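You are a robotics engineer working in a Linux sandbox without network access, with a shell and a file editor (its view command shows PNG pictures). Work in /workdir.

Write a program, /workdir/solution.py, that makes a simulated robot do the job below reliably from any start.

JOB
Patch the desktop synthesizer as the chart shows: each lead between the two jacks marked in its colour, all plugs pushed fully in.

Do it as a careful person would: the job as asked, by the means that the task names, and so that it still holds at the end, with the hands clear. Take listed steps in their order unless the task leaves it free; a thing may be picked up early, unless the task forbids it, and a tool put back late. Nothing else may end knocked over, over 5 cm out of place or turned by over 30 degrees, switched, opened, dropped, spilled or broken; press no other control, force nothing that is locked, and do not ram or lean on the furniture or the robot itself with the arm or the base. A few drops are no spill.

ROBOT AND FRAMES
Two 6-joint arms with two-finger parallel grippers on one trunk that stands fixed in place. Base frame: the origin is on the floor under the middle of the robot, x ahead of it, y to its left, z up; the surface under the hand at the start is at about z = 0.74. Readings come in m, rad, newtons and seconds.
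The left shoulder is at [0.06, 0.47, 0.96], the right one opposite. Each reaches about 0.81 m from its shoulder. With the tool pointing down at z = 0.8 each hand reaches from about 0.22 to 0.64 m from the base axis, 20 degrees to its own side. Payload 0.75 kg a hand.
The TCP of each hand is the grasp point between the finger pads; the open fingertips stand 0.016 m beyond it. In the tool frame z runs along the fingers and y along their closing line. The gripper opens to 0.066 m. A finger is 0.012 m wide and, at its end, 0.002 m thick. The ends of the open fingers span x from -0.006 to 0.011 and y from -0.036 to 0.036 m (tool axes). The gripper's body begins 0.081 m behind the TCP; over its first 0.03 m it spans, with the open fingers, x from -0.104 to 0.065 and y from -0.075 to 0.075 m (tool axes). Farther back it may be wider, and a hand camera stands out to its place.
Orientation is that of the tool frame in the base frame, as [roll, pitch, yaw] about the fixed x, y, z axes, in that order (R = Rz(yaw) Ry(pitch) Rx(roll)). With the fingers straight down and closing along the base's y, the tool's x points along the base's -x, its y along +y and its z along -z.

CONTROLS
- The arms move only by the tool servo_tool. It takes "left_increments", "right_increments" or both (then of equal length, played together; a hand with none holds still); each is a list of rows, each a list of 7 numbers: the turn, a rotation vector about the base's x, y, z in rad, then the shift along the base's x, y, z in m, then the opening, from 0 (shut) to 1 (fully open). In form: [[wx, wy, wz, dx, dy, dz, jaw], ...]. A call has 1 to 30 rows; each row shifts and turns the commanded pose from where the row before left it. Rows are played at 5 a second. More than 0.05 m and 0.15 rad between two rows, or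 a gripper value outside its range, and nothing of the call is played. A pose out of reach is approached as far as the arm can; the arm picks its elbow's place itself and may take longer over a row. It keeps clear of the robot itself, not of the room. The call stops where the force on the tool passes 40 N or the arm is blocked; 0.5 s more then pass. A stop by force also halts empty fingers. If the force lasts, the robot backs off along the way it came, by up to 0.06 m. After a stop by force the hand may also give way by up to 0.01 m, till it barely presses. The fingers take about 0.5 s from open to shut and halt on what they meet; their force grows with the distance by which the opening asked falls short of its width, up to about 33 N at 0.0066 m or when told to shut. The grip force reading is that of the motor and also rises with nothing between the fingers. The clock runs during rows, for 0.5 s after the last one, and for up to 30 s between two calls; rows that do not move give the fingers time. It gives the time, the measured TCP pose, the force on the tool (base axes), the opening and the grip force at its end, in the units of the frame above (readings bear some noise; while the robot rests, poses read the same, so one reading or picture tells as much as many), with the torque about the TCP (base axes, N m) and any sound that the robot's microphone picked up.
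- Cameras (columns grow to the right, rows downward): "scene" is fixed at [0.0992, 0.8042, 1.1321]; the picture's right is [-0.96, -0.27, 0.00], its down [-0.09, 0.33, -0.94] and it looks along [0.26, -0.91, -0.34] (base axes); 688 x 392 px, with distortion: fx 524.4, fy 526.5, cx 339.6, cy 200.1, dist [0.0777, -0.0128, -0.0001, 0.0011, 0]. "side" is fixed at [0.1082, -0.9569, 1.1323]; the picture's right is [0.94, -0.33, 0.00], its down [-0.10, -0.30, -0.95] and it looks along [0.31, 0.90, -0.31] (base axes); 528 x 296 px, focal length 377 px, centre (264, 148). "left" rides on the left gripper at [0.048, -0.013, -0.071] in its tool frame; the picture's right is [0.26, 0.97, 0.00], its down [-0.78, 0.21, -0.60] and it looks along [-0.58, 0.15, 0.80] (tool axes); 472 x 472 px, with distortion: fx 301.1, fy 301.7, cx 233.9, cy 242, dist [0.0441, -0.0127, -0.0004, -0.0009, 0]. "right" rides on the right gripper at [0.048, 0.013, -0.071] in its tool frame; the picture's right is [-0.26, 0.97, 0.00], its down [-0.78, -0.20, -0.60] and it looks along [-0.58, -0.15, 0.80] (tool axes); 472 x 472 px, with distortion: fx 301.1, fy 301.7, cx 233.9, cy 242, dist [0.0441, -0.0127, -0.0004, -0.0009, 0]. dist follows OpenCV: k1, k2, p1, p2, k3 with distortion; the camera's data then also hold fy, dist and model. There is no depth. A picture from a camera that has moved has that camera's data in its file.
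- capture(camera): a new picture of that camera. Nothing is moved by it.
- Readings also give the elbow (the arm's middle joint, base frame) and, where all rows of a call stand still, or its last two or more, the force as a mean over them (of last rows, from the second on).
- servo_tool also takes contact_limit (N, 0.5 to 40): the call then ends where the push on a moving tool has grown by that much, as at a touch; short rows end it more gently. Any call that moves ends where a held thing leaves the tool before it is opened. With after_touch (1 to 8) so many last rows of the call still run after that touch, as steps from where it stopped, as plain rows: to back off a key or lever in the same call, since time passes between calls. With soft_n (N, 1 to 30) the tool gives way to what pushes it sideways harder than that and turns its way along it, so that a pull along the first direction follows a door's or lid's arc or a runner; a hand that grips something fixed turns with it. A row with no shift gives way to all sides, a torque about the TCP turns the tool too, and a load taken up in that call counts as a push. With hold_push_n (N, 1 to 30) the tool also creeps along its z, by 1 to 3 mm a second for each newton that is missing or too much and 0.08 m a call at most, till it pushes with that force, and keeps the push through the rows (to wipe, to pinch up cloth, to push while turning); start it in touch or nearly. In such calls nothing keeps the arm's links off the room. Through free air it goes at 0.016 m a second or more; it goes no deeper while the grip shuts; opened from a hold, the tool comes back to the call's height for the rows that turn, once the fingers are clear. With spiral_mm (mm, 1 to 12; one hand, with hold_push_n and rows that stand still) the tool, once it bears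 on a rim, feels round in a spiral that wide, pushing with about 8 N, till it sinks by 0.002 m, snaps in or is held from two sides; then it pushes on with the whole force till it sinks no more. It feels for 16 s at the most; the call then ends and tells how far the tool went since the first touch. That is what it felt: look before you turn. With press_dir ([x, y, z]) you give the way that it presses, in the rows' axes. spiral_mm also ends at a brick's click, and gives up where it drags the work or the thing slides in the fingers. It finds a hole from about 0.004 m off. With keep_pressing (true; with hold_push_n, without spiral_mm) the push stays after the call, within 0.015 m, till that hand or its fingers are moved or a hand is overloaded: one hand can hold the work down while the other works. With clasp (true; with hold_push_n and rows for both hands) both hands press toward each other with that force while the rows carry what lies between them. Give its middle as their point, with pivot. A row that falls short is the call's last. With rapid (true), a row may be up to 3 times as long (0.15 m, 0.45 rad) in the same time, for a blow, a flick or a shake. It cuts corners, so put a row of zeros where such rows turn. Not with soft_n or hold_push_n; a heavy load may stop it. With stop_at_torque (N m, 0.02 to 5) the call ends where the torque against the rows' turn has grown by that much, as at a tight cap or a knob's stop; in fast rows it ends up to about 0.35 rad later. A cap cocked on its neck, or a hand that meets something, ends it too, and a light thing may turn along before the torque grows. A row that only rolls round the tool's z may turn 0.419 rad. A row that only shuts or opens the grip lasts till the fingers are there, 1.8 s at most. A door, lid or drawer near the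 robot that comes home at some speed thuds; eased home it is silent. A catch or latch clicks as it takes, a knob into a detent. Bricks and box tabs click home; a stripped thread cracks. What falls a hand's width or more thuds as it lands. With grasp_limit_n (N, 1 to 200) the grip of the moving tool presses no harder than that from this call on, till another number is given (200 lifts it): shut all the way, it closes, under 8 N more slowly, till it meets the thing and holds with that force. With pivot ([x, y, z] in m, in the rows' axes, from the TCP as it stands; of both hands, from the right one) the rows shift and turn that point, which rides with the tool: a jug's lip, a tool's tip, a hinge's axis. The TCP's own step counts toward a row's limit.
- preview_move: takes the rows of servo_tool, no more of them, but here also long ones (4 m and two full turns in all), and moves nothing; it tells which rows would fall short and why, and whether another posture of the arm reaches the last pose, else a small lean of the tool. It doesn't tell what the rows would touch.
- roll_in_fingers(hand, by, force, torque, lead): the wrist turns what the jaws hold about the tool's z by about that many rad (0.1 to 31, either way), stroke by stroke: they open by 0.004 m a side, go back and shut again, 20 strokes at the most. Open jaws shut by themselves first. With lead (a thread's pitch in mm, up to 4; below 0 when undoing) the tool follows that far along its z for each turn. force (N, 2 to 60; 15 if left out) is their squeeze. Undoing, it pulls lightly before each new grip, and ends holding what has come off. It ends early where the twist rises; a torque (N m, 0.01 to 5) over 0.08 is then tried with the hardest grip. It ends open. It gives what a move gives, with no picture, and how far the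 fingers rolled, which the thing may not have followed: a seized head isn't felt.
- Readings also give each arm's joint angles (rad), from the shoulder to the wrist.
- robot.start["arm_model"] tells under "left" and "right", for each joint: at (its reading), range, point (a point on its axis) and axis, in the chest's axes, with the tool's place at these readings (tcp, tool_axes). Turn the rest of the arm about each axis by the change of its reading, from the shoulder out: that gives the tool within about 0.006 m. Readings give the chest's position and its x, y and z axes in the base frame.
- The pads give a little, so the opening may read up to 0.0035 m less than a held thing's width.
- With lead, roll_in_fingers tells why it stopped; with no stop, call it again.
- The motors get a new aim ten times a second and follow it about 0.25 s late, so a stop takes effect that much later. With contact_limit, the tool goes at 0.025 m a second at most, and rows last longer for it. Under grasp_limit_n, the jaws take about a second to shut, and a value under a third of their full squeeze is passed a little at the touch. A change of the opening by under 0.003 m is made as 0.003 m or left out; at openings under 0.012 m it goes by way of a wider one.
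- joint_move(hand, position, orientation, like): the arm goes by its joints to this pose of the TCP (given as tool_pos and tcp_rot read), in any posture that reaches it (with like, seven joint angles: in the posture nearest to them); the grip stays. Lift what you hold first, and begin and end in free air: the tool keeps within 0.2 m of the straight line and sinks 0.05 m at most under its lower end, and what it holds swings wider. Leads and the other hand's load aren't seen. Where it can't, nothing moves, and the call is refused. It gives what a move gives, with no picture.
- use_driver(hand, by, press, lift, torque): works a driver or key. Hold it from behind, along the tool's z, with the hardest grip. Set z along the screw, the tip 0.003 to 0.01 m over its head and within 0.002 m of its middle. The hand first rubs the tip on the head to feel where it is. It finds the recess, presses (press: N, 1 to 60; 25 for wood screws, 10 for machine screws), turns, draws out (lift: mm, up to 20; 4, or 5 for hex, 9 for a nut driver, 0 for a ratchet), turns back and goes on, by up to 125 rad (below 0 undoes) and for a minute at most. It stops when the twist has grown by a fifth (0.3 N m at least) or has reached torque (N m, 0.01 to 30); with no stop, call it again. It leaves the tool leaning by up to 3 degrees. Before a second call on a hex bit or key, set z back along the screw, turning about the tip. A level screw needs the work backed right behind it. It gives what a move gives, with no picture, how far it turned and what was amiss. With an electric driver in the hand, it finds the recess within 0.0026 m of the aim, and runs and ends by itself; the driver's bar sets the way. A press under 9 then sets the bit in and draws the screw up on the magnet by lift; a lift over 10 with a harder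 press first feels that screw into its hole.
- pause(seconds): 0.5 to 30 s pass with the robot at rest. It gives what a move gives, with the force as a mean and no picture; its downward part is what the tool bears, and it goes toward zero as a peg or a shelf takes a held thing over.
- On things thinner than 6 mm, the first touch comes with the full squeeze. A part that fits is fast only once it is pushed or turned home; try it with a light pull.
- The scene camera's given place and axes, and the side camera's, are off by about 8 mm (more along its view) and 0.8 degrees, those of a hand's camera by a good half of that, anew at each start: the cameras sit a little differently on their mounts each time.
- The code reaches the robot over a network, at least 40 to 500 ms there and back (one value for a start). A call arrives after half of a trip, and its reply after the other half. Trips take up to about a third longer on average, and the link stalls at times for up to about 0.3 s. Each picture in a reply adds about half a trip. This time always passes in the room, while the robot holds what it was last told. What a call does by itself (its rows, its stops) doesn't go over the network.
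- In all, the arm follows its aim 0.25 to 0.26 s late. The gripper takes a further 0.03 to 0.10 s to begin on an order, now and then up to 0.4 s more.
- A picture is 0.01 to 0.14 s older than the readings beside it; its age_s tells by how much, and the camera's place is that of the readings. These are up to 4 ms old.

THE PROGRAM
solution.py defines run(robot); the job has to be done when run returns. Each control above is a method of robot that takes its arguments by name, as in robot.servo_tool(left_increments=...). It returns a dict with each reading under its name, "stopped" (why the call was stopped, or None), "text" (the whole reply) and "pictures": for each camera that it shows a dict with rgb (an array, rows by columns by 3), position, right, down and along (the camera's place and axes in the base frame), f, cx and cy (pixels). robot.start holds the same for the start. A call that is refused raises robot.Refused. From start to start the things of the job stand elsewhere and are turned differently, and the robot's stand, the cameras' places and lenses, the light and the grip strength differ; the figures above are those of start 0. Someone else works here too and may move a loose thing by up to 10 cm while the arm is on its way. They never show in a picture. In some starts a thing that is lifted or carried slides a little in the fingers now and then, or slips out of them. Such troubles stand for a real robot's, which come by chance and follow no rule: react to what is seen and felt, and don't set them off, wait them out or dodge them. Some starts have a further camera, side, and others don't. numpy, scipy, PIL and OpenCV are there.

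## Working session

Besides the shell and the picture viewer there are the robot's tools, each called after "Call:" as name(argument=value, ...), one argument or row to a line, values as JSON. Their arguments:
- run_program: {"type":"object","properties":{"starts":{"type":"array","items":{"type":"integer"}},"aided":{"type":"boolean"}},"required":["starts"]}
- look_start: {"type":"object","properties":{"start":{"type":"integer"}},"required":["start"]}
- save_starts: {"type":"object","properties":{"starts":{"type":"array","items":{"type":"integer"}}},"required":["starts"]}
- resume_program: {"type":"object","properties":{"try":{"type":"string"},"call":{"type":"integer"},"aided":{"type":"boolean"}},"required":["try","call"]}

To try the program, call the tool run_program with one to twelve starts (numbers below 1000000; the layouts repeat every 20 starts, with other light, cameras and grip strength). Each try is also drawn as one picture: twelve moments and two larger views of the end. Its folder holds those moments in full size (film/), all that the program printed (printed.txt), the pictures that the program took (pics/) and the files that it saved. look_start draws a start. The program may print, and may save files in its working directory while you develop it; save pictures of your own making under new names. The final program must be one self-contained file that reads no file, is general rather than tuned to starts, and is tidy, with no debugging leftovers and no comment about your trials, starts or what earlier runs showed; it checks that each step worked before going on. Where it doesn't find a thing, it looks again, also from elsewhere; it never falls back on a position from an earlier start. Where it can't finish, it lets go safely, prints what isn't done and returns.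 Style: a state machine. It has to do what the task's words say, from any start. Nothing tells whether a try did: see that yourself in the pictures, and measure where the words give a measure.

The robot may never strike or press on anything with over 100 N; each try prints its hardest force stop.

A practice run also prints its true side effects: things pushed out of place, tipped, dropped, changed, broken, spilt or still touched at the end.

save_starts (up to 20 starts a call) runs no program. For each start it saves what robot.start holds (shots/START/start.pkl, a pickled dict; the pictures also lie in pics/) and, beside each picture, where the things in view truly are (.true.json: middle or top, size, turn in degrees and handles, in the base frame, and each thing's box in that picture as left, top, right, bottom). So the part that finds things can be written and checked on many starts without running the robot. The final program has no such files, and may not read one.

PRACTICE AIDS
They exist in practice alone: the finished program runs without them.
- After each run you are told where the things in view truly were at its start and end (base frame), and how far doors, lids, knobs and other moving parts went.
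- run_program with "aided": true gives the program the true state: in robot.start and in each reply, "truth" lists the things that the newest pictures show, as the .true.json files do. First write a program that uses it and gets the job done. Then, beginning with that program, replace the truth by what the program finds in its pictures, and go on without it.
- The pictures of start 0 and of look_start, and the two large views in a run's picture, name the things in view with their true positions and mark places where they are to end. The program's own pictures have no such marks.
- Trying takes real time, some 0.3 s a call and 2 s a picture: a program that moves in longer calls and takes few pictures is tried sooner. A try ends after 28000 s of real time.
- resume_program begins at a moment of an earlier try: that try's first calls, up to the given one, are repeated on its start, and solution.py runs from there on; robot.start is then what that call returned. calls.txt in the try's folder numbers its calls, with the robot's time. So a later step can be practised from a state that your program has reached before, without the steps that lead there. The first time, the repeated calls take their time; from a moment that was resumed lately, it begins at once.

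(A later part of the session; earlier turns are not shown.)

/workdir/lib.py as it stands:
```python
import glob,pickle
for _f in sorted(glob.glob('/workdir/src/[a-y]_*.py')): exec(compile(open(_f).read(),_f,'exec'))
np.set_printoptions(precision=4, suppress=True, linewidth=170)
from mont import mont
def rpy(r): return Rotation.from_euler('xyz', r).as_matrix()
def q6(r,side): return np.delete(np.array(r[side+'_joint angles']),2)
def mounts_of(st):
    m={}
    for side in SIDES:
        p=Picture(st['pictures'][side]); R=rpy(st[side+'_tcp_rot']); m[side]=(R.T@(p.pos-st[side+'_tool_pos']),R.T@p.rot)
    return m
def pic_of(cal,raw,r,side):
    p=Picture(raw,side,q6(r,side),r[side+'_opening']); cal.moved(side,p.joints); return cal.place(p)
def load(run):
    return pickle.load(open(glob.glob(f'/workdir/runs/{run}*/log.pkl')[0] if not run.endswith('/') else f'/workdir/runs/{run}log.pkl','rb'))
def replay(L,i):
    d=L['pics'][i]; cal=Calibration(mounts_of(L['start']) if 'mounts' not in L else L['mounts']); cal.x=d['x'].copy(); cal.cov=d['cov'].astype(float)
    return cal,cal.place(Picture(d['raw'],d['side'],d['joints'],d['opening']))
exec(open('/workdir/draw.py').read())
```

```bash
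cd /workdir; cat src/f_plugs.py
```

```text
# --------------------------------------------------------------------------
# Seeing the plugs
# --------------------------------------------------------------------------

HUES = {"red": (3, 8), "orange": (24, 8), "yellow": (51, 13), "green": (131, 30), "blue": (218, 30)}  # middle and range
COLOURS = [*HUES, "white"]

Plug = namedtuple("Plug", "colour middle axis")
# A plug along its axis, from the barrel's middle toward the pin.
BARREL_RADIUS, BARREL_HALF = 0.006, 0.0112
PIN_RADIUS, PIN_TIP = 0.00175, 0.0257
LYING_Z = MAT_Z + BARREL_RADIUS
HOME_DEPTH = PIN_TIP - BARREL_HALF  # of the pin's tip under the panel


def colour_share(picture, colour):
    """How much each pixel looks like a lead of this colour, from 0 to 1."""
    smooth = picture.smooth
    high, low = smooth.max(axis=2), smooth.min(axis=2)
    saturation = (high - low) / (high + 10)
    if colour == "white":
        ground = cv2.medianBlur(np.uint8(low), 91) + 5.0
        return np.clip((low / ground - 1.3) / 0.4, 0, 1) * np.clip((0.42 - saturation) / 0.12, 0, 1)
    hue = cv2.cvtColor(smooth, cv2.COLOR_RGB2HSV)[..., 0]
    middle, span = HUES[colour]
    beyond, warm = np.abs((hue - middle + 180) % 360 - 180) - span, middle < 90
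    match = np.clip(1 - beyond / (5 if warm else 20), 0, 1)
    return match * np.clip((saturation - (0.38 if warm else 0.2)) / 0.25, 0, 1)


def plug_pattern(step):
    """Points round a lying plug, x toward its pin, weighted by whether they should have its colour."""
    grid = plane_grid(np.zeros(3), 0.024, 0.011, step).reshape(-1, 3)
    x, y = grid[:, 0], np.abs(grid[:, 1])
    barrel = (np.abs(x) < BARREL_HALF) & (y < BARREL_RADIUS)
    sleeve = (x <= -BARREL_HALF) & (y < 0.003)
    flank = ((y > BARREL_RADIUS + 0.001) & (x < BARREL_HALF)) | ((x < -0.014) & (y > 0.005))
    front = (x > BARREL_HALF + 0.001) & (x < 0.02) & (y < BARREL_RADIUS)
    weights = sum(weight * part / part.sum() for weight, part in ((0.75, barrel), (0.25, sleeve), (-0.6, flank), (-0.4, front)))
    return grid[weights != 0], weights[weights != 0]


def find_lying_plugs(picture, colour, centre, half, z=LYING_Z):
    """Plugs of a colour that lie at a height near a place: (score, middle, axis), the clearest first."""
    step = 0.001
    points = plane_grid(np.array([centre[0], centre[1], z]), half, half, step)
    flat, seen = picture.flattened(colour_share(picture, colour) * ~finger_mask(picture), points)
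    flat = flat * seen
    thick = cv2.distanceTransform((flat > 0.5).astype(np.uint8), cv2.DIST_L2, 3)
    count, labels, stats, middles = cv2.connectedComponentsWithStats((thick > 4).astype(np.uint8))
    pattern, weights = plug_pattern(0.0015)
    found = []
    for label in range(1, count):
        if stats[label, cv2.CC_STAT_AREA] > 500:
            continue
        best = (0.0, middles[label][::-1], 0.0)
        for angles, reach, stride in ((np.arange(0, 6.28, 0.2), 6, 3), (np.arange(-0.15, 0.16, 0.05), 2, 1)):
            shifts = best[1] + np.mgrid[-reach:reach + 1:stride, -reach:reach + 1:stride].reshape(2, -1).T
            for angle in best[2] + angles:
                where = shifts[:, None] + (pattern @ rot_z(angle).T)[:, :2] / step
                scores = map_coordinates(flat, where.transpose(2, 0, 1), order=1) @ weights
                if scores.max() > best[0]:
                    best = (scores.max(), shifts[scores.argmax()], angle)
        if best[0] > 0.5:
            found.append((best[0], points[0, 0] + step * np.append(best[1], 0), heading(best[2])))
    return sorted(found, key=lambda plug: -plug[0])


# Where a plug's outline is sampled: along the flanks of sleeve, barrel and pin, and round the barrel's rims.
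FLANK_LEVELS = np.concatenate([np.linspace(-0.0215, -0.015, 5), np.linspace(-0.0095, 0.0095, 12), np.linspace(0.016, 0.023, 5)])
FLANK_RADII = np.concatenate([np.linspace(0.0028, 0.0036, 5), np.full(12, BARREL_RADIUS - 0.0001), np.full(5, PIN_RADIUS)])
RIM_ANGLES = np.concatenate([np.linspace(0.5, 1.15, 4), np.pi - np.linspace(0.5, 1.15, 4)])


def plug_outline(middles, axes, eye):
    """For each of many poses of a plug: points on its outline, and the way the outline runs there."""
    middles, axes = middles[:, None], axes[:, None]
    height = ((eye - middles) * axes).sum(axis=2, keepdims=True)
    toward = unit(eye - middles - height * axes)
    side = np.cross(axes, toward)
    points = [middles + FLANK_LEVELS[:, None] * axes + sign * FLANK_RADII[:, None] * side for sign in (1, -1)]
    runs = [np.broadcast_to(axes, flank.shape) for flank in points]
    cos, sin = np.cos(RIM_ANGLES)[:, None], np.sin(RIM_ANGLES)[:, None]
    for level in (BARREL_HALF, -BARREL_HALF):
        bulge = toward * np.sign((level - height) * level)
        points.append(middles + level * axes + BARREL_RADIUS * (cos * side + sin * bulge))
        runs.append(cos * bulge - sin * side)
    return np.concatenate(points, axis=1), np.concatenate(runs, axis=1)


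def edge_field(picture, holder=None):
    """The edges of a picture, bright or dark alike, as complex numbers with twice their direction.

    The hand's own fingers are left out, and the nearer finger of the hand that took the picture holder.
    """
    slope = cv2.Sobel(picture.smooth, -1, 1, 0, scale=1 / 8) + 1j * cv2.Sobel(picture.smooth, -1, 0, 1, scale=1 / 8)
    field = (slope * slope).sum(axis=2) / (cv2.GaussianBlur((np.abs(slope) ** 2).sum(axis=2), (0, 0), 1.5) + 1.6 ** 2)
    hidden = np.uint8(finger_mask(picture))
    if holder is not None:
        points = finger_points(holder.opening)
        nearer = points[points[:, 1] * ((picture.pos - holder.tool_pos) @ holder.tool_rot)[1] > 0]
        outline = cv2.convexHull(np.int32(np.round(picture.pixels(placed(nearer, (holder.tool_pos, holder.tool_rot))))))
        cv2.polylines(cv2.fillConvexPoly(hidden, outline, 1), [outline], True, 1, 2)
    return field * (hidden == 0)


class View:
    """A picture to match plugs against, whose poses are given in some frame."""

    def __init__(self, picture, frame=(np.zeros(3), np.eye(3)), holder=None):
        self.picture, self.frame, self.edges = picture, frame, edge_field(picture, holder)

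    def match(self, middles, axes):
        """About how many points of each pose's outline lie on an edge that runs their way."""
        points, runs = plug_outline(placed(middles, self.frame), axes @ self.frame[1].T, self.picture.pos)
        pixels = self.picture.pixels(points)
        along = unit(self.picture.pixels(points + 1e-4 * runs) - pixels + 1e-9)
        edges = map_coordinates(self.edges, [pixels[..., 1], pixels[..., 0]], order=1)
        return -(edges * (along[..., 0] - 1j * along[..., 1]) ** 2).real.sum(axis=1)


def climb(merit, trials, scatter):
    """The parameters of the greatest merit, sought round the best of these trials."""
    random = np.random.default_rng(0)
    for shrink in 0.6 ** np.arange(7):
        best = trials[np.argsort(-merit(trials))[:25]]
        spread = np.cov(best.T) + np.diag((shrink * np.array(scatter)) ** 2)
        trials = np.vstack([best, random.multivariate_normal(best[0], spread, 200)])
    return trials[[merit(trials).argmax()]]


def grid_of(*ranges):
    return np.array(list(itertools.product(*ranges)), float)


def fit_held_plug(views, grip, swing_seen=None):
    """Middle and axis, in tool axes, of the plug that was taken with a grip; the views are in the tool's frame."""
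    meant = np.array([grip.swing, grip.at, 0.0, 0.0])
    swivel = 0.5 if grip.at > BARREL_HALF else 0.2      # its cable turns a plug that is held by the pin more easily

    def poses(x):
        swing, at, deeper, across = x.T[..., None]
        axes = np.sin(swing) * [1, 0, 0] + np.cos(swing) * [0, 0, 1]
        return PAD - at * axes + deeper * np.cross([0, 1, 0], axes) + across * [0, 1, 0], axes

    def merit(x):
        unusual = (((x - meant) / [swivel, 0.005, 0.003, 0.0005]) ** 2).sum(axis=1)
        if swing_seen is not None:
            unusual += np.minimum(((x[:, 0] - swing_seen) / 0.015) ** 2, 16)
        return sum(view.match(*poses(x)) for view in views) - 0.5 * unusual

    trials = meant + grid_of(swivel * np.linspace(-2.4, 2.4, round(80 * swivel) + 1), np.arange(-0.0088, 0.0089, 0.0008),
                             np.arange(-0.006, 0.0061, 0.001), [0])
    return poses(climb(merit, trials, (0.02, 0.0003, 0.0003, 0.0003)))


def fit_lying_plug(views, middle, axis):
    """Middle and axis of a free plug that the first view shows about here, pointing either way.

    With a second view, its height and slope are found too; with one, they are kept.
    """
    sight = unit(middle - views[0].picture.pos)
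    across = unit(np.cross(sight, axis))
    moves = np.array([np.cross(across, sight), across, sight / -sight[2]])

    def poses(x):
        yaw, dip = x.T[3:, :, None]
        return middle + x[:, :3] @ moves, unit(np.cos(dip) * (np.cos(yaw) * axis + np.sin(yaw) * across) + np.sin(dip) * sight)

    def merit_in(chosen):
        def merit(x):
            middles, axes = poses(x)
            aloft = np.minimum(((middles[:, 2] - LYING_Z) / 0.003) ** 2, 8)
            sloping = np.minimum((axes[:, 2] / 0.04) ** 2, 10) + (axes[:, 2] / 0.3) ** 2
            return sum(view.match(middles, axes) for view in chosen) - 0.5 * (aloft + sloping)
        return merit

    turns = np.concatenate([np.linspace(-0.12, 0.12, 5) + way for way in (0, np.pi)])
    trials = grid_of(np.arange(-0.004, 0.0041, 0.0008), np.arange(-0.0024, 0.0025, 0.0006), [0], turns, [0])
    best = climb(merit_in(views[:1]), trials, (0.0004, 0.0003, 0, 0.02, 0))
    if len(views) > 1:
        drops = middle[2] - np.arange(MAT_Z - 0.006, PANEL_Z + 0.045, 0.0015)
        trials = best + grid_of((-0.001, 0, 0.001), [0], drops, [0], np.arange(-0.9, 0.91, 0.1))
        best = climb(merit_in(views), trials, (0.0004, 0.0003, 0.001, 0.02, 0.05))
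    return poses(best)


def standing_plug(views, colour, ring):
    """The plug that stands in a jack, home or not, and how clearly each view shows it."""

    def poses(x):
        return ring + x, np.broadcast_to(-UP, x.shape)

    def merit(x):
        return sum(view.match(*poses(x)) for view in views) - 0.5 * ((x[:, :2] / 0.0005) ** 2).sum(axis=1)

    aside = (-0.0006, 0, 0.0006)
    fit = poses(climb(merit, grid_of(aside, aside, np.arange(BARREL_HALF - 0.001, PIN_TIP, 0.0005)), (0.0002,) * 3))
    return Plug(colour, fit[0][0], -UP), [view.match(*fit)[0] for view in views]


def aligned_view(picture, rings):
    """A view whose camera is turned a little, so that it fits best with plugs that are home in these jacks."""
    view, rot, angles = View(picture), picture.rot, np.linspace(-0.016, 0.016, 13)

    def merit(change):
        picture.rot = rot @ turn(change)
        return home_scores(view, rings).sum() - 0.5 * (change @ change) / 0.003 ** 2

    merit(max(grid_of(angles, angles, [0]), key=merit))
    return view


def home_scores(view, rings):
    """How clearly a view shows a plug that is home in each of these jacks."""
    middles = np.reshape(rings, (-1, 3)) + BARREL_HALF * UP
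    return view.match(middles, np.broadcast_to(-UP, middles.shape)) if len(middles) else np.zeros(0)


def cable_at(pictures, ring):
    """The way to push a cable that all these pictures show lying on or against a jack; None if there is none."""
    circle = np.array([heading(angle) for angle in np.linspace(0, 2 * np.pi, 48, endpoint=False)])
    for colour in COLOURS:
        radii, height = ((0.0082,), 0.0007) if colour == "white" else ((0.004, 0.006, 0.0078), 0.002)
        offsets = np.vstack([radius * circle for radius in radii])
        shares = [picture.sample(colour_share(picture, colour), picture.pixels(ring + offsets + height * UP)) for picture in pictures]
        covered = offsets[np.min(shares, axis=0) > 0.5, :2]
        if len(covered) >= 4 * len(radii):
            across = np.linalg.eigh(np.cov(covered.T))[1][:, 0]
            return np.append(across if across @ covered.mean(axis=0) > 0 else -across, 0.0)
    return None
```

```bash
cd /workdir; sed -n 272,302p src/p_job.py; cat src/m_hand.py
```

```text
    def anchor(self):
        """The place of the other end of the lead at hand."""
        ends = [self.calibration.jack(jack) for jack in self.seated if self.seated[jack] == self.colour]
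        return (ends + [plug.middle for plug in self.lying[self.colour]] + [self.plug.middle])[0]

    def lay(self):
        hand = self.alone(self.grip.side)
        grip = self.grip._replace(at=(PAD - self.held.middle) @ self.held.axis, swing=swing_of(self.held), twist=0.0)
        avoid = [self.plug.middle] + [plug.middle - back * plug.axis for plugs in self.lying.values() for plug in plugs
                                      for back in (0.0, 0.08, 0.16)]
        laid = laying_place(hand, grip, self.colour, self.anchor(), self.seated, avoid)
        if laid is None:
            return self.offer
        pose = shifted(pick_pose(self.calibration, laid, grip), 0.002 * UP)
        hand.travel(shifted(pose, 0.025 * UP), pace=0.025)
        hand.settle(shifted(pose, 0.008 * UP), 0.004)
        hand.settle(pose, 0.01)
        hand.set_jaw(PICK_OPENING)
        self.held = None
        self.lying[self.colour] = [laid] + self.lying[self.colour][:1]
        hand.rise(0.025)
        return self.find_panel if self.visits["recover"] else self.find

    # ---- passing it from hand to hand ----

    def offer(self):
        self.alone(self.grip.side)
        self.meeting = best_meeting(self.hand, self.other, self.held, self.grip, self.anchor())
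        self.hand.travel(self.meeting.pose, pace=0.025)
        self.check_hold()
        return self.take_over


# --------------------------------------------------------------------------
# Moving a hand
# --------------------------------------------------------------------------

TRAVEL_Z = 0.925    # a held plug hangs clear of the seated plugs' cables at this height of the TCP
BEARING_FORCE = 15  # more upward force than the joints' friction ever feigns


class Trouble(Exception):
    """A step could not be done."""


def azimuth_of(rot):
    return np.arctan2(-rot[0, 1], rot[1, 1])


def shifted(pose, shift):
    return pose[0] + shift, pose[1]


def drawn_back(pose, distance):
    return shifted(pose, -distance * pose[1][:, 2])


def raised(pose):
    return shifted(pose, max(TRAVEL_Z - pose[0][2], 0) * UP)


def between(start, end, pace):
    """Poses from start to end: the place moves straight, azimuth and lean change evenly."""
    swing = wrap(azimuth_of(end[1]) - azimuth_of(start[1]))
    first, last = (rot_z(-azimuth_of(rot)) @ rot for _, rot in (start, end))
    tilt = turn_between(first, last)
    count = int(max(np.linalg.norm(end[0] - start[0]) / pace, np.hypot(swing, np.linalg.norm(tilt)) / (4.5 * pace))) + 1
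    return [(start[0] + share * (end[0] - start[0]),
             rot_z(azimuth_of(start[1]) + share * swing) @ turn(share * tilt) @ first)
            for share in np.arange(1, count + 1) / count]


class Hand:
    """One arm, moved in true poses: the calibration and the joints' friction are allowed for."""

    # How far each joint trails its command while it moves (rad), and its stiffness (N m / rad).
    TRAIL = np.array([0.0033, 0.0135, 0.008, 0.003, 0.0025, 0.003])
    STIFFNESS = np.array([51.0, 250.0, 260.0, 84.0, 110.0, 10.0])
    # The range in which the joints are used: short of their ends, and of a straight elbow or wrist.
    LOW = np.array([-2.0, -1.2, 0.55, -2.7, 0.22, -2.85])
    HIGH = np.array([2.0, 1.15, 2.75, 2.7, 2.1, 2.85])
    STOPS = np.array([2.9, 1.18, 3.0, 2.92, 2.15, 2.92])    # on the way, no joint is taken farther than this either way

    def __init__(self, robot, side, calibration, readings):
        self.robot, self.side, self.calibration, self.readings = robot, side, calibration, readings
        self.lead = np.zeros(6)     # how far each joint's command is ahead of the joint
        self.jaw = FULL_OPENING
        self.parked = False
        self.setbacks = []          # postures in which something went wrong
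        self.hold_ups = 0           # how often it was held back

    def reading(self, name):
        return np.array(self.readings[f"{self.side}_{name}"], float)

    @property
    def opening(self):
        return float(self.reading("opening"))

    def read_pose(self):
        return self.reading("tool_pos"), Rotation.from_euler("xyz", self.reading("tcp_rot")).as_matrix()

    @property
    def joints(self):
        """The joint angles; worked out from the pose, which is read more finely, where the two agree."""
        coarse = np.delete(self.reading("joint angles"), 2)
        fine = inverse(self.side, *self.read_pose())
        return fine if np.abs(fine - coarse).max() < 0.02 else coarse

    def pose(self):
        return self.calibration.true_pose(self.side, self.joints, *self.read_pose())

    def look(self):
        raw = self.robot.capture(camera=self.side)["pictures"][self.side]
        self.calibration.moved(self.side, self.joints)
        return self.calibration.place(Picture(raw, self.side, self.joints, self.opening))

    def aim_for(self, pose):
        return self.calibration.read_joints(self.side, *pose)

    def posture(self, pose):
        """The joint readings for a pose, if they lie within the range in use."""
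        q = self.aim_for(pose)
        usable = np.all((q > self.LOW) & (q < self.HIGH)) and not near_platform(forward(self.side, q))
        return q if usable else None

    def strain(self, q):
        """Grows as a posture nears the ends of the joints' range, or one in which something went wrong."""
        ends = (np.exp((self.LOW - q) / 0.15) + np.exp((q - self.HIGH) / 0.15)).sum()
        return ends + sum(np.exp(-((q - other) ** 2).sum() / 0.25 ** 2) for other in self.setbacks)

    def command(self, commands):
        """Take the joints' commands through these values; gives the text of the last reply."""
        rows, pose = [], forward(self.side, self.joints + self.lead)
        for command in [*commands, commands[-1]]:
            before, pose = pose, forward(self.side, command)
            step = np.concatenate([turn_between(before[1], pose[1]), pose[0] - before[0]])
            parts = int(max(np.linalg.norm(step[:3]) / 0.145, np.linalg.norm(step[3:]) / 0.048)) + 1
            rows += [[*(step / parts).tolist(), self.jaw / FULL_OPENING]] * parts
        self.parked = False
        for first in range(0, len(rows), 30):
            reply = self.robot.servo_tool(**{f"{self.side}_increments": rows[first:first + 30]})
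            self.readings.update(reply)
            self.calibration.moved(self.side, self.joints)
            if reply["stopped"] or "out of reach" in reply["text"]:
                self.lead, self.hold_ups = np.zeros(6), self.hold_ups + 1
                raise Trouble(f"the {self.side} hand was held back: {reply['stopped'] or 'out of reach'}")
        self.lead = commands[-1] - self.joints
        return reply["text"]

    def follow(self, aims, learn=1.0):
        """Take the joints through these readings, leading each by its friction.

        A share of what they end up missing by is learnt, unless the hand bears on something: the next move makes up for it.
        """
        turning, lead = self.joints, np.clip(self.lead, -self.TRAIL, self.TRAIL)
        aims, commands = np.clip(aims, -self.STOPS, self.STOPS), []
        for aim in aims:
            going = (np.abs(aim - turning) > 0.001) | ((aim - turning) * lead > 0)
            lead = np.where(going, np.sign(aim - turning) * self.TRAIL, lead)
            turning = np.where(going, aim, turning)
            commands.append(aim + lead)
        self.command(commands)
        if self.reading("ft_force")[2] < BEARING_FORCE:
            self.lead = self.lead - learn * (aims[-1] - self.joints)

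    def move(self, pose, pace=0.02):
        """Go to a true pose along a straight line; pace is the distance per row."""
        self.follow([self.aim_for(on_way) for on_way in between(self.pose(), pose, pace)])

    def rise(self, distance):
        self.move(shifted(self.pose(), distance * UP), pace=0.008)

    def back_off(self, distance):
        self.move(drawn_back(self.pose(), distance), pace=0.008)

    def withdraw(self):
        """Draw the fingers back along their length as far as is easy, so that no cable stays hooked on them."""
        for distance in (0.045, 0.03, 0.015):
            if self.posture(drawn_back(self.pose(), distance)) is not None:
                self.back_off(distance)
                break

    def run_in(self, pose, back=UP):
        """Joint readings that lead onto a pose with every joint under way, so that friction acts alike each time."""
        aim = self.aim_for(pose)
        before = self.aim_for(shifted(pose, 0.008 * back)) - aim
        before = np.where(before < -0.002, -1, 1) * np.maximum(np.abs(before), 0.009)
        return [aim + share * before for share in (1, 1, 0.6, 0.3, 0)]

    def settle(self, pose, tolerance, back=UP):
        """Run in onto a pose, again if need be; gives how far the TCP is off."""
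        for learn in (1.0, 0.7, 0.5):
            self.follow(self.run_in(pose, back), learn)
            off = self.pose()[0] - pose[0]
            if np.linalg.norm(off) < tolerance:
                break
        return off

    def travel(self, pose, pace=0.03):
        """Go up, across by the joints, and down to a pose."""
        here = self.pose()
        start, end = raised(here), raised(pose)
        first, last = self.aim_for(start), self.aim_for(end)
        count = int(max(np.linalg.norm(end[0] - start[0]) / pace, np.abs(last - first).max() / (4.5 * pace))) + 1
        across = []
        for q in np.linspace(first, last, count + 1)[1:]:
            on_way = forward(self.side, q)
            lifted = inverse(self.side, *raised(on_way))
            across.append(lifted if on_way[0][2] < TRAVEL_Z - 0.015 and np.abs(lifted - q).max() < 0.8 else q)
        up, down = ([self.aim_for(on_way) for on_way in between(*leg, 0.7 * pace)] for leg in ((here, start), (end, pose)))
        self.follow(up + across + down)

    def park(self):
        if not self.parked:
            inward = INWARD[self.side]
            self.travel((np.array([0.3, -0.38 * inward, 1.0]), leaning(0.3 * inward, 0.1)), pace=0.04)
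            self.parked = True

    def set_jaw(self, width):
        self.jaw = width
        self.command([self.joints + self.lead])

    def holds(self, width):
        """Whether the fingers are shut on something about this wide; the pads give a little."""
        return self.jaw == 0 and 0.3 * width < self.opening < width + 0.0015

    def pose_to_see(self, target, rot, distance, row=130):
        """Tool pose that has a point in the middle of a row of the camera's picture."""
        mount_pos, mount_rot = self.calibration.camera_in_tool(self.side)
        sight = mount_rot @ unit([0.0, (row - 240) / 300, 1.0])
        return target - rot @ (mount_pos + distance * sight), rot

    def view_of(self, target, azimuth, lean, distance, row=130):
        """The pose within reach, and with room round it, that is nearest to the wished one for seeing a point."""
        outward = np.arctan2(*(target - shoulder(self.side))[1::-1])
        changes = itertools.product(np.arange(-0.4, 1.05 - lean, 0.1), np.arange(0, 1.1, 0.25), (0.0, 0.03, 0.06))
        for more, share, farther in sorted(changes, key=lambda change: max(0, -2.5 * change[0]) + np.dot(change, (1, 0.3, 10))):
            pose = self.pose_to_see(target, leaning(azimuth + share * wrap(outward - azimuth), lean + more), distance + farther, row)
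            if self.posture(pose) is not None and room_gap(self.calibration, placed(OPEN_HAND, pose), JACKS) > 0.02:
                return pose
        raise Trouble(f"the {self.side} hand can't get a view of {np.round(target, 2)}")


class Push:
    """A hand that goes straight down or up from a pose, step by step.

    What it falls short by is force; the soft joints are led so that this force
    stays upright and acts at the given point (in tool axes).
    """

    def __init__(self, hand, pose, point):
        self.hand, self.pose, aim = hand, pose, hand.aim_for(pose)
        self.start = forward(hand.side, aim)
        torques = downward_torques(hand.side, aim, placed(point, self.start))
        self.lead_per_newton = torques / hand.STIFFNESS
        self.give = torques @ self.lead_per_newton
        self.friction = np.sign(self.aim_at(0.005) - aim) * hand.TRAIL
        self.depth, self.force, self.heard = 0.0, 0.0, ""

    def aim_at(self, depth):
        return inverse(self.hand.side, *shifted(self.start, -depth * UP))

    def take_stock(self, wanted):
        self.depth = self.start[0][2] - self.hand.read_pose()[0][2]
        self.force += (wanted - self.depth) / self.give

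    def step(self, distance):
        """Drive the hand on by a distance: in part as travel, and in part as the force that it takes up if it is held."""
        if self.force * distance < 0:
            self.force = 0.0
        wanted = self.depth + 0.3 * distance
        self.force += 0.7 * distance / self.give
        lead = np.sign(distance) * self.friction + self.force * self.lead_per_newton
        self.heard += self.hand.command([self.aim_at(wanted) + lead])
        self.take_stock(wanted)

    def land(self):
        """Come down through the pose, and on until something is in the way."""
        hand = self.hand
        hand.follow(hand.run_in(self.pose) + [self.aim_at(0.0015), self.aim_at(0.003)], learn=0.0)
        self.friction = hand.joints + hand.lead - self.aim_at(0.003)
        self.take_stock(0.003)
        while self.force < (5.5 if self.depth < 0.0015 else 9.0) and self.depth < 0.005:
            self.step(0.0025)

    def press(self, depth, force):
        """Go on down until a snap is heard, or as far as this depth or force; gives whether it snapped."""
        while "snap" not in self.heard and self.force < force and self.depth < depth:
            self.step(0.004)
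        self.relax()
        return "snap" in self.heard

    def pull(self, height, force):
        """Go up by a height, with this force at the most; gives whether it got there."""
        while self.force > -force and self.depth > -height:
            self.step(-0.005)
        self.relax()
        return self.depth <= -height

    def relax(self):
        joints = self.hand.joints
        self.hand.command([joints + self.hand.lead / 2, joints])
        self.force = 0.0
```

```bash
cd /workdir; cat t82.py; cat dev.py; cat exp_faults.py; cat draw.py | head -80
```

```text
from lib import *
cases=pickle.load(open('/tmp/hovers.pkl','rb'))
def pics(c):
    out=[]
    for r,(pos,rot,mount) in zip(c['raw'],c['pose']):
        P=Picture(*r); P.pos,P.rot,P.mount=pos,rot,mount; out.append(P)
    return out
if __name__=='__main__':
  circle=np.array([heading(a) for a in np.linspace(0,2*np.pi,48,endpoint=False)]); offsets=np.vstack([r*circle for r in(0.004,0.006,0.0078)])
  for c in cases:
    if not(c['tag']=='line_up' and c['next'] in('land','sweep') or c['next']=='press'): continue
    P=pics(c); out=[]
    for col in set(c['seated'].values())-{c['col']}:
        sh=[colour_share(p,col) for p in P]
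        n=[int((np.min([p.sample(s,p.pixels(c['ring']+offsets+h*UP)) for p,s in zip(P,sh)],axis=0)>0.5).sum()) for h in np.arange(0.002,0.0141,0.002)]
        if max(n)>=4 and col!='white': out.append((col,n))
    if out: print(c['run'],c['i'],c['tag'],c['next'],c['jack'],*out)


import pickle as _pk, traceback as _tb, time as _time, functools as _ft, builtins as _bi
np.set_printoptions(precision=4, suppress=True, linewidth=250)
_OUT=open('out.txt','w'); _CALLS=[]; _PICS=[]; _T=[0]; _STATES=[]; _TAG=['']; _BASE=[0]; _JOB=[None]
def note(*a):
    _bi.print(f'[{_BASE[0]+len(_CALLS)} p{len(_PICS)-1}]',*a,file=_OUT,flush=True)
def print(*a): note('PRINT',*a); _bi.print(*a)
def _mm(v): return (np.asarray(v)*1000).round(1)
class Spy:
    def __init__(s,r): s.r=r; s.start=r.start; s.Refused=r.Refused; s.truth=None
    def __getattr__(s,n):
        def f(**k):
            rep=getattr(s.r,n)(**k); _T[0]=rep.get('time',_T[0])
            _CALLS.append((n,k,{a:b for a,b in rep.items() if a not in('pictures','truth')})); s.last=rep
            if n=='capture': s.raw=rep['pictures'][k['camera']]; s.truth=rep.get('truth')
            if rep.get('stopped'): note('STOP',rep['stopped'])
            ex=[l for l in rep['text'].split('\n') if not l.startswith(('left','right','chest','time','taken','stopped','stops so far'))]
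            if n=='servo_tool' and ex: note('TEXT',ex)
            return rep
        return f
def _wrap(owner,name,after):
    g=globals(); old=g[name] if owner is None else getattr(owner,name)
    @_ft.wraps(old)
    def new(*a,**k):
        r=old(*a,**k)
        try: after(r,*a,**k)
        except Exception: note('DEVERR',_tb.format_exc())
        return r
    g.__setitem__(name,new) if owner is None else setattr(owner,name,new)
def _looked(p,self):
    c=self.calibration; raw=dict(self.robot.raw); raw['rgb']=np.asarray(raw['rgb'],np.uint8)
    _PICS.append(dict(raw=raw,side=self.side,joints=p.joints,opening=p.opening,x=c.x.copy(),cov=c.cov.astype(np.float32),call=_BASE[0]+len(_CALLS),truth=self.robot.truth,tag=_TAG[0],state=len(_STATES)-1))
_wrap(Hand,'look',_looked)
_LAST={}
_wrap(None,'track_panel',lambda r,c,p,*a: _LAST.__setitem__(p.side,r))
def _truth(job,colour,place):
    T=[t for t in (job.hands['left'].robot.truth or []) if t['name']==colour+' patch plug']
    return min(T,key=lambda t:np.linalg.norm(np.array(t['centre'])-place)) if T else None
def _true(job,colour,place):
    t=_truth(job,colour,place); return '' if t is None else f"T{t['centre']} {t.get('tilt','')}"
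_FITS=[]
_wrap(None,'fit_held_plug',lambda r,V,*g: _FITS.append([int(v.match(*r)[0]) for v in V[-2:]]))
def _measured(r,job,own=True,least=0):
    s=job.grip.side; rings=''.join(f"{len(_LAST[k])}{'+' if job.jack in _LAST[k] else '-'}" for k in (s,OTHER[s])); Rz=rot_z(job.way.azimuth); h=job.held; pose=job.hand.pose()
    t=_truth(job,h.colour,placed(h.middle,pose)); w=pose[1]@h.axis
    note('  meas',rings,_FITS,len(job.views),*(('tip',_mm(job.tip()@Rz),'tilt',np.degrees(w@Rz)[:2].round(1)) if own else ()),'held',round(np.degrees(swing_of(h)),1),_mm([(PAD-h.middle)@h.axis,(h.middle-PAD)@np.cross([0,1,0],h.axis),h.middle[1]]),'' if t is None else f"T{t.get('tilt')}/{np.degrees(np.arccos(-w[2])):.0f}"); _FITS.clear()
_wrap(Job,'measure',_measured)
def _desc(c,p): return f"{_mm(c.to_panel(p.middle)).round(0)} yaw{np.degrees(np.arctan2(p.axis[1],p.axis[0])):.0f} dip{np.degrees(np.arcsin(-p.axis[2])):.0f}"
def _lying(r,V,m,a):
    job=_JOB[0]
    if len(V)==1 and _TAG[0]!='pick': return
    pass; t=_truth(job,job.colour,r[0][0])
    note('  lying',[int(v.match(*r)[0]) for v in V],_desc(job.calibration,Plug('',r[0][0],r[1][0])),'moved',_mm(r[0][0]-m),'' if t is None else f"err{_mm(r[0][0]+0.0025*r[1][0]*0-t['centre']).round(0)} Tdip{90-t.get('tilt',90)}")
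_wrap(None,'fit_lying_plug',_lying)
_wrap(None,'standing_plug',lambda r,V,c,ring: note('  standing',min(JACKS,key=lambda j:np.linalg.norm(_JOB[0].calibration.jack(j)-ring)),_mm(r[0].middle[2]-PANEL_Z-BARREL_HALF),np.int32(r[1]),_true(_JOB[0],c,ring)))
_wrap(None,'aligned_view',lambda v,p,r: note('  aligned',len(p.jacks),np.int32(home_scores(v,r))))
_wrap(None,'read_chart',lambda r,*a: note('  chart',len(r)))
_wrap(None,'cable_at',lambda r,*a: r is None or note('  cable',r.round(2)))
_RES=[]
def _followed(r,h,aims,learn=1.0):
    if len(aims)==5 and np.allclose(aims[0],aims[1]): _RES.append(str(_mm(h.read_pose()[0]-forward(h.side,aims[-1])[0])))
_wrap(Hand,'follow',_followed)
_wrap(Hand,'settle',lambda r,*a: (note('  settle',*_RES),_RES.clear()))
_wrap(Hand,'set_jaw',lambda r,h,w: w==0 and note('  shut',h.side,h.opening,h.reading('ft_force')))
_wrap(None,'best_meeting',lambda m,G,T,held,*a: note('  meeting axis',(m.pose[1]@held.axis).round(2),m.grip.swing,round(np.degrees(m.roll)),G.posture(m.pose).round(1),T.posture(taking_pose(held,m.pose,m.grip,m.roll)).round(1)))
_wrap(Calibration,'shift_panel',lambda r,c,*a: note('  PANEL shifted',c.x[:4]))
_wrap(None,'laying_place',lambda p,h,*a: p is None or note('  lay at',_desc(h.calibration,p)))
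_STEPS=[]
def _stepped(r,p,d):
    pos,rot=p.hand.read_pose(); Rz=rot_z(azimuth_of(rot))
    _STEPS.append(f"{p.depth*1000:.1f}/{p.force:.0f}({(((pos-p.start[0])@Rz)[0]*1000):.1f},{(((pos-p.start[0])@Rz)[1]*1000):.1f})"+('!' if 'snap' in p.heard else ''))
_wrap(Push,'take_stock',_stepped)
def _freeze(x):
    if isinstance(x,tuple) and hasattr(x,'_fields'): return ('NT',type(x).__name__,[_freeze(v) for v in x])
    if isinstance(x,Counter): return ('CT',dict(x))
    if isinstance(x,dict): return ('D',[(_freeze(k),_freeze(v)) for k,v in x.items()])
    if isinstance(x,list): return ('L',[_freeze(v) for v in x])
    if isinstance(x,set): return ('S',[_freeze(v) for v in x])
    if isinstance(x,tuple): return ('T',[_freeze(v) for v in x])
    return ('V',x.copy() if isinstance(x,np.ndarray) else x)
def _thaw(x):
    k=x[0]
    if k=='NT': return globals()[x[1]](*[_thaw(v) for v in x[2]])
    if k=='CT': return Counter(x[1])
    if k=='D': return {_thaw(a):_thaw(b) for a,b in x[1]}
    if k in 'LTS': return dict(L=list,T=tuple,S=set)[k](_thaw(v) for v in x[1])
    return x[1]
def _snapshot(job):
    return dict(job=_freeze({k:v for k,v in job.__dict__.items() if k not in('hands','calibration','troubles','readings','views','push','pictures','survey')}),cal=_freeze(job.calibration.__dict__),
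        hands={s:_freeze({k:v for k,v in h.__dict__.items() if k not in('robot','calibration','readings')}) for s,h in job.hands.items()},
        readings={k:v for k,v in job.hands['left'].readings.items() if k not in('pictures','truth','arm_model')})
def _restore(job,S):
    job.__dict__.update(_thaw(S['job'])); job.calibration.__dict__.update(_thaw(S['cal']))
    for s,h in job.hands.items(): h.__dict__.update(_thaw(S['hands'][s]))
    job.hands['left'].readings.update(S['readings'])
    if job.plug is not None:
        for v in job.lying.values():
            for k,p in enumerate(v):
                if np.allclose(p.middle,job.plug.middle): job.plug=p
class _Halt(BaseException): pass
def _state(name):
    old=getattr(Job,name)
    @_ft.wraps(old)
    def new(job):
        _TAG[0]=name; _STATES.append(dict(name=name,call=_BASE[0]+len(_CALLS),time=_T[0],**_snapshot(job)))
        if HALT(job,name): raise _Halt
        info=''
        if name=='find': info=f"{job.patch[job.jack]} {job.jack} {job.way.side} az{job.way.azimuth:.1f} t{_T[0]:.0f}"
        if name=='pick': info=f"{job.grip.side} at{job.grip.at} sw{job.grip.swing} tw{job.grip.twist} for {job.way.side} az{job.way.azimuth:.1f}"
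        if name in('watch','line_up'): info=f"az{job.way.azimuth:.1f}"
        if name not in('plan_grip','choose'): note(f'#{len(_STATES)-1}',name,info)
        try: return old(job)
        finally:
            if _STEPS: note('  push',' '.join(_STEPS)); _STEPS.clear()
    setattr(Job,name,new)
for _n in 'survey study_chart choose find plan_grip pick lay offer take_over carry watch line_up sweep land press draw_out release check take_again inspect revisit find_panel recover let_go finish'.split():
    if hasattr(Job,_n): _state(_n)
RESUME=None
def HALT(job,name): return False
def run(robot):
    robot=Spy(robot); t0=_time.time()
    if RESUME:
        L=_pk.load(open(f'/workdir/runs/{RESUME[0]}/states.pkl','rb')); S=L['states'][RESUME[1]]; robot.start=L['start']; _BASE[0]=S['call']
    job=_JOB[0]=Job(robot)
    if RESUME: _restore(job,S); job.survey=getattr(job,RESUME[2] if len(RESUME)>2 else S['name'])
    try: job.run()
    except _Halt: note('HALT')
    except Exception: note(_tb.format_exc()); _bi.print(_tb.format_exc())
    note('END',len(job.seated),'t',_T[0],'real',round(_time.time()-t0))
    _pk.dump(dict(start=robot.start,states=_STATES),open('states.pkl','wb'))
    _pk.dump(dict(start=robot.start,calls=_CALLS,pics=_PICS,states=_STATES,mounts=job.calibration.mounts),open('log.pkl','wb'))

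_DONE=set()
def _once(k):
    if k in _DONE: return False
    _DONE.add(k); note('PRINT FAULT',k); return True
def _loosen(h,w,shut=True):
    h.jaw=w; h.command([h.joints+h.lead])
    if shut: h.jaw=0.0; h.command([h.joints+h.lead])
_press=Push.press
def _pr(p,depth,force):
    k=len(_JOB[0].seated)
    if k in PLAN['half'] and _once(('half',k)): p.relax(); _loosen(p.hand,0.03,False); raise Trouble('fault')
    return _press(p,depth,force)
Push.press=_pr
PLAN=dict(half=(0,6),drop_over=(3,),drop_high=(4,9),slide_low=(7,),slide_high=(),skip=())
def HALT(job,name):
    k=len(job.seated)
    if name=='watch' and k in PLAN['drop_over'] and _once(('drop_over',k)): _loosen(job.hand,0.03)
    if name in('carry','take_over') and k in PLAN['drop_high'] and _once(('drop_high',k)):
        if name=='carry':
            h=job.hand; a=raised(h.pose()); h.travel(shifted(a,0.4*(job.calibration.jack(job.jack)-a[0])*[1,1,0]))
        _loosen(job.hand,0.03)
    if name=='land' and k in PLAN['slide_low'] and _once(('slide_low',k)): _loosen(job.hand,0.0122)
    if name=='watch' and k in PLAN['slide_high'] and _once(('slide_high',k)): _loosen(job.hand,0.0122)
    if name=='choose' and k in PLAN['skip'] and _once(('skip',k)):
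        j=[j for j in job.patch if j not in job.seated][0]; job.seated[j]=job.patch[j]
    return False
def crop(P,centre,half_mm=32,size=260,outl=None,ring=None,gamma=.7):
    c=P.pixels(centre); h=half_mm/1000/np.linalg.norm(centre-P.pos)*301*1.05; sc=size/(2*h)
    M=np.array([[sc,0,size/2-c[0]*sc],[0,sc,size/2-c[1]*sc]]); im=cv2.warpAffine(((P.rgb[...,::-1]/255)**gamma*255).astype(np.uint8),M,(size,size),flags=cv2.INTER_CUBIC)
    def dots(p,col):
        for u in np.reshape(p,(-1,2))@M[:,:2].T+M[:,2]: cv2.circle(im,(int(round(u[0])),int(round(u[1]))),1,col,-1)
    if outl is not None: dots(P.pixels(plug_outline(outl[0][None],outl[1][None],P.pos)[0][0]),(255,255,0)); dots(P.pixels(outl[0]+PIN_TIP*outl[1]),(255,0,255))
    if ring is not None: dots(P.pixels(ring+RING_RADIUS*np.array([heading(a) for a in np.arange(0,6.28,.6)])),(0,255,255))
    return im
def thaw(x):
    k=x[0]
    if k=='NT': return globals()[x[1]](*[thaw(v) for v in x[2]])
    if k=='CT': return Counter(x[1])
    if k=='D': return {thaw(a):thaw(b) for a,b in x[1]}
    if k in 'LTS': return dict(L=list,T=tuple,S=set)[k](thaw(v) for v in x[1])
    return x[1]
def state_of(L,i): return thaw(L['states'][L['pics'][i]['state']]['job'])
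def pair_of(L,i):
    J=state_of(L,i); cal,B=replay(L,i+1); A=cal.place(replay(L,i)[1]); track_panel(cal,B,J['seated']); cal.place(A); return J,cal,A,B
```

```bash
cd /workdir; cat out.sh; sh out.sh 030_start61 '.' 230 | grep -n -A28 'find green (3, 1)' | tail -24; sh out.sh 030_start63 '.' 230 | grep -n -A32 'find green (3, 1)' | tail -24; python t82.py
```

```text
sed 's/np.float64//g; s/array//g; s/\[ */[/g; s/  */ /g' runs/$1/out.txt | grep -v 'stops so far' | grep -E "${2:-.}" | cut -c1-${3:-330}
191-[326 p101] lying [67] [-117. 333. -37.] yaw179 dip-0 moved [0.2 -0. -0. ] err[-1. -1. -1.] Tdip0
192-[327 p101] settle [1.5 2.6 -0.6]
193-[328 p101] settle [0. -1.2 0.2]
194-[329 p101] shut left 0.0108 [-2.3 1.1 2.2]
195-[330 p101] #80 carry 
196-[331 p101] #81 watch az-0.3
197-[334 p103] meas 2+2- [[38, 34]] 2 tip [2.6 1.9 6.8] tilt [0.1 0.8] held 49.0 [-5.5 -3.8 0.2] T1/1
198-[334 p103] #82 line_up az-0.3
199-[337 p103] settle [2.3 0.2 4.6] [1.1 0.5 -0.4] [0.6 -0.4 -1.1]
200-[339 p105] meas 2+1- [[33, 30], [33, 30]] 4 tip [0.6 -0.5 1.6] tilt [-0.4 0.1] held 49.2 [-5.6 -3.7 0.2] T2/0
201-[339 p105] #83 land 
202-[349 p107] meas 3+2- [[27, 17], [25, 17]] 6 tip [1.4 -0.4 -7. ] tilt [0.2 -0.3] held 49.1 [-5.5 -3.8 0.2] T1/0
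203-[349 p107] push 0.6/1(1.3,0.1) 1.0/2(1.3,-0.1) 2.1/2(1.2,-0.3) 2.3/3(1.4,-0.4) 2.5/4(1.6,-0.4) 3.5/5(1.4,-0.1) 4.6/6(1.1,-0.6) 7.2/6(0.9,-0.3)
204-[349 p107] #84 press 
205-[358 p107] TEXT ['heard: snap']
206-[359 p107] push 8.3/7(0.9,-0.5) 9.0/8(1.0,-0.5) 9.6/10(1.1,-1.0) 9.8/11(1.1,-1.0) 11.6/12(0.8,-0.8) 11.8/14(0.8,-1.0) 12.1/15(0.8,-0.9) 12.5/17(1.1,-0.8) 13.4/18(0.4,-0.9)!
207-[359 p107] #85 release 
208-[361 p107] #86 check 
209-[364 p109] standing (3, 1) 0.3 [39 21] T[0.457, -0.05, 0.804] 2
210-[365 p109] #88 find green (2, 1) left az0.0 t680
211-[371 p112] lying [67, 73] [-41. 284. -37.] yaw142 dip-1 moved [0.1 -0.5 -0.9] err[-1. -2. -1.] Tdip0
212-[371 p112] #90 pick left at-0.005 sw0.86 tw0.12 for left az0.0
213-[373 p113] lying [64] [-42. 284. -37.] yaw141 dip-1 moved [-0.7 0.1 0.1] err[-2. -2. -1.] Tdip0
214-[373 p113] lying [64] [-42. 284. -37.] yaw141 dip-1 moved [0.4 0.1 -0. ] err[-2. -2. -1.] Tdip0
213-[349 p102] #94 watch az-0.2
214-[352 p104] meas 1+2- [[42, 40]] 2 tip [-1.2 3.6 13.6] tilt [-4.6 1.4] held 53.7 [-3.1 -1.3 0.1] T6/5
215-[352 p104] #95 line_up az-0.2
216-[353 p104] settle [2.3 -0.7 0.1]
217-[354 p104] settle [-0.3 -0.7 0.8]
218-[356 p106] meas 0-1- [[36, 36], [36, 36]] 4 tip [0.3 -0.9 3.8] tilt [0.6 -0.3] held 53.2 [-3.1 -1.4 0.1] T2/1
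219-[356 p106] #96 land 
220-[363 p108] meas 1+1- [[29, 41], [29, 40]] 6 tip [2. 0.4 -0.8] tilt [0.1 -0.4] held 53.2 [-3.1 -1.4 0.1] T2/0
221-[364 p108] push -1.1/2(0.2,-0.2) -0.2/3(1.0,0.5) -0.2/4(1.1,0.5) 0.7/5(2.0,0.5) 0.7/7(2.0,0.5)
222-[364 p108] #97 land 
223-[370 p110] meas 1+1- [[31, 40], [32, 39]] 6 tip [-0.8 -0.3 1.3] tilt [0.1 0. ] held 53.4 [-3. -1.4 0.1] T2/0
224-[371 p110] push -1.2/2(-0.1,0.6) -1.2/4(0.2,-0.0) -1.1/5(0.3,-0.1) -1.1/6(0.3,0.0)
225-[371 p110] #98 land 
226-[381 p112] meas 0-1- [[27, 42], [29, 33]] 6 tip [2.2 0.2 -6. ] tilt [0.3 -0.3] held 53.1 [-3. -1.5 0.1] T2/0
227-[381 p112] push -0.5/2(1.2,-0.2) 0.0/3(1.6,0.4) 0.2/4(1.7,0.5) 0.5/5(2.0,0.7) 1.5/6(2.4,0.8) 2.5/7(2.1,0.9) 3.5/8(2.1,0.7) 6.0/8(2.2,0.6)
228-[381 p112] #99 press 
229-[385 p112] TEXT ['heard: snap']
230-[386 p112] push 7.5/9(2.1,0.6) 7.9/11(2.1,0.6) 8.4/13(2.0,0.5) 11.3/14(1.7,0.7)!
231-[386 p112] #100 release 
232-[388 p112] #101 check 
233-[391 p114] standing (3, 1) 2.5 [39 33] T[0.4, -0.002, 0.803] 2
234-[392 p114] #103 find white (5, 1) left az-0.5 t652
235-[396 p116] lying [83, 77] [-117. 228. -36.] yaw-179 dip-0 moved [-0.1 -0.1 0.3] err[3. 2. 0.] Tdip0
236-[396 p116] lying [82, 76] [-117. 193. -36.] yaw179 dip-4 moved [-0.4 0. 0.8] err[3. 2. 1.] Tdip0
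028_start61 118 line_up sweep (3, 2) ('yellow', [20, 9, 0, 0, 0, 0, 0])
028_start62 183 line_up land (4, 2) ('yellow', [7, 3, 15, 35, 46, 18, 0])
028_start62 185 land press (4, 2) ('yellow', [0, 0, 0, 0, 2, 4, 10])
028_start63 92 land press (2, 1) ('yellow', [0, 0, 0, 0, 4, 1, 0])
028_start63 123 line_up land (3, 2) ('yellow', [6, 3, 0, 0, 0, 0, 0])
028_start65 130 line_up sweep (3, 2) ('yellow', [15, 18, 4, 0, 0, 0, 0])
028_start66 118 line_up land (2, 1) ('yellow', [0, 0, 0, 0, 1, 4, 7])
028_start66 120 land press (2, 1) ('yellow', [0, 0, 0, 0, 2, 7, 8])
028_start66 129 line_up sweep (3, 2) ('yellow', [28, 13, 0, 0, 0, 0, 0])
028_start67 125 line_up sweep (3, 2) ('yellow', [29, 18, 0, 0, 0, 0, 0])
028_start68 108 line_up land (2, 1) ('yellow', [0, 0, 0, 0, 4, 4, 0])
028_start68 119 line_up sweep (3, 2) ('yellow', [12, 0, 0, 0, 3, 3, 0])
028_start68 174 line_up land (4, 2) ('yellow', [0, 4, 4, 7, 0, 1, 0])
028_start69 129 line_up sweep (3, 2) ('yellow', [33, 11, 0, 4, 0, 0, 0])
028_start70 106 line_up land (2, 1) ('yellow', [0, 0, 0, 2, 7, 13, 27])
028_start70 108 land press (2, 1) ('yellow', [9, 18, 29, 36, 31, 24, 12])
028_start70 120 line_up land (2, 1) ('yellow', [3, 9, 16, 24, 34, 33, 26])
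028_start70 122 land press (2, 1) ('yellow', [11, 18, 29, 35, 29, 19, 6])
028_start70 142 line_up sweep (3, 2) ('yellow', [13, 0, 0, 0, 0, 0, 0])
030_start60 194 land press (3, 0) ('green', [0, 0, 0, 0, 0, 4, 7])
030_start61 104 line_up land (3, 1) ('blue', [0, 0, 0, 6, 29, 18, 0])
030_start61 106 land press (3, 1) ('blue', [14, 22, 5, 0, 0, 0, 0])
030_start61 133 line_up land (3, 2) ('yellow', [7, 5, 0, 0, 0, 0, 0])
030_start63 105 line_up land (3, 1) ('blue', [2, 19, 31, 15, 9, 1, 0])
030_start63 111 land press (3, 1) ('blue', [14, 26, 2, 0, 0, 0, 0])
030_start63 131 line_up sweep (3, 2) ('yellow', [24, 13, 5, 3, 0, 0, 0])
030_start64 66 line_up land (3, 0) ('yellow', [0, 0, 0, 0, 0, 0, 12])
030_start64 68 land press (3, 0) ('yellow', [0, 0, 11, 54, 116, 75, 14])
030_start66 132 line_up land (2, 1) ('yellow', [0, 0, 1, 5, 10, 16, 11])
030_start66 136 land press (2, 1) ('yellow', [0, 0, 0, 2, 6, 13, 4])
030_start66 145 line_up sweep (3, 2) ('yellow', [40, 24, 0, 0, 0, 0, 0])
030_start66 236 line_up sweep (5, 2) ('yellow', [60, 47, 28, 5, 1, 0, 0])
030_start66 238 line_up sweep (5, 2) ('yellow', [70, 54, 19, 1, 0, 0, 0])
030_start66 240 line_up land (5, 2) ('yellow', [0, 0, 0, 0, 0, 1, 7])
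030_start66 242 land press (5, 2) ('yellow', [45, 52, 47, 32, 38, 36, 20])
030_start73 121 land press (2, 1) ('yellow', [0, 0, 0, 0, 3, 13, 7])
```

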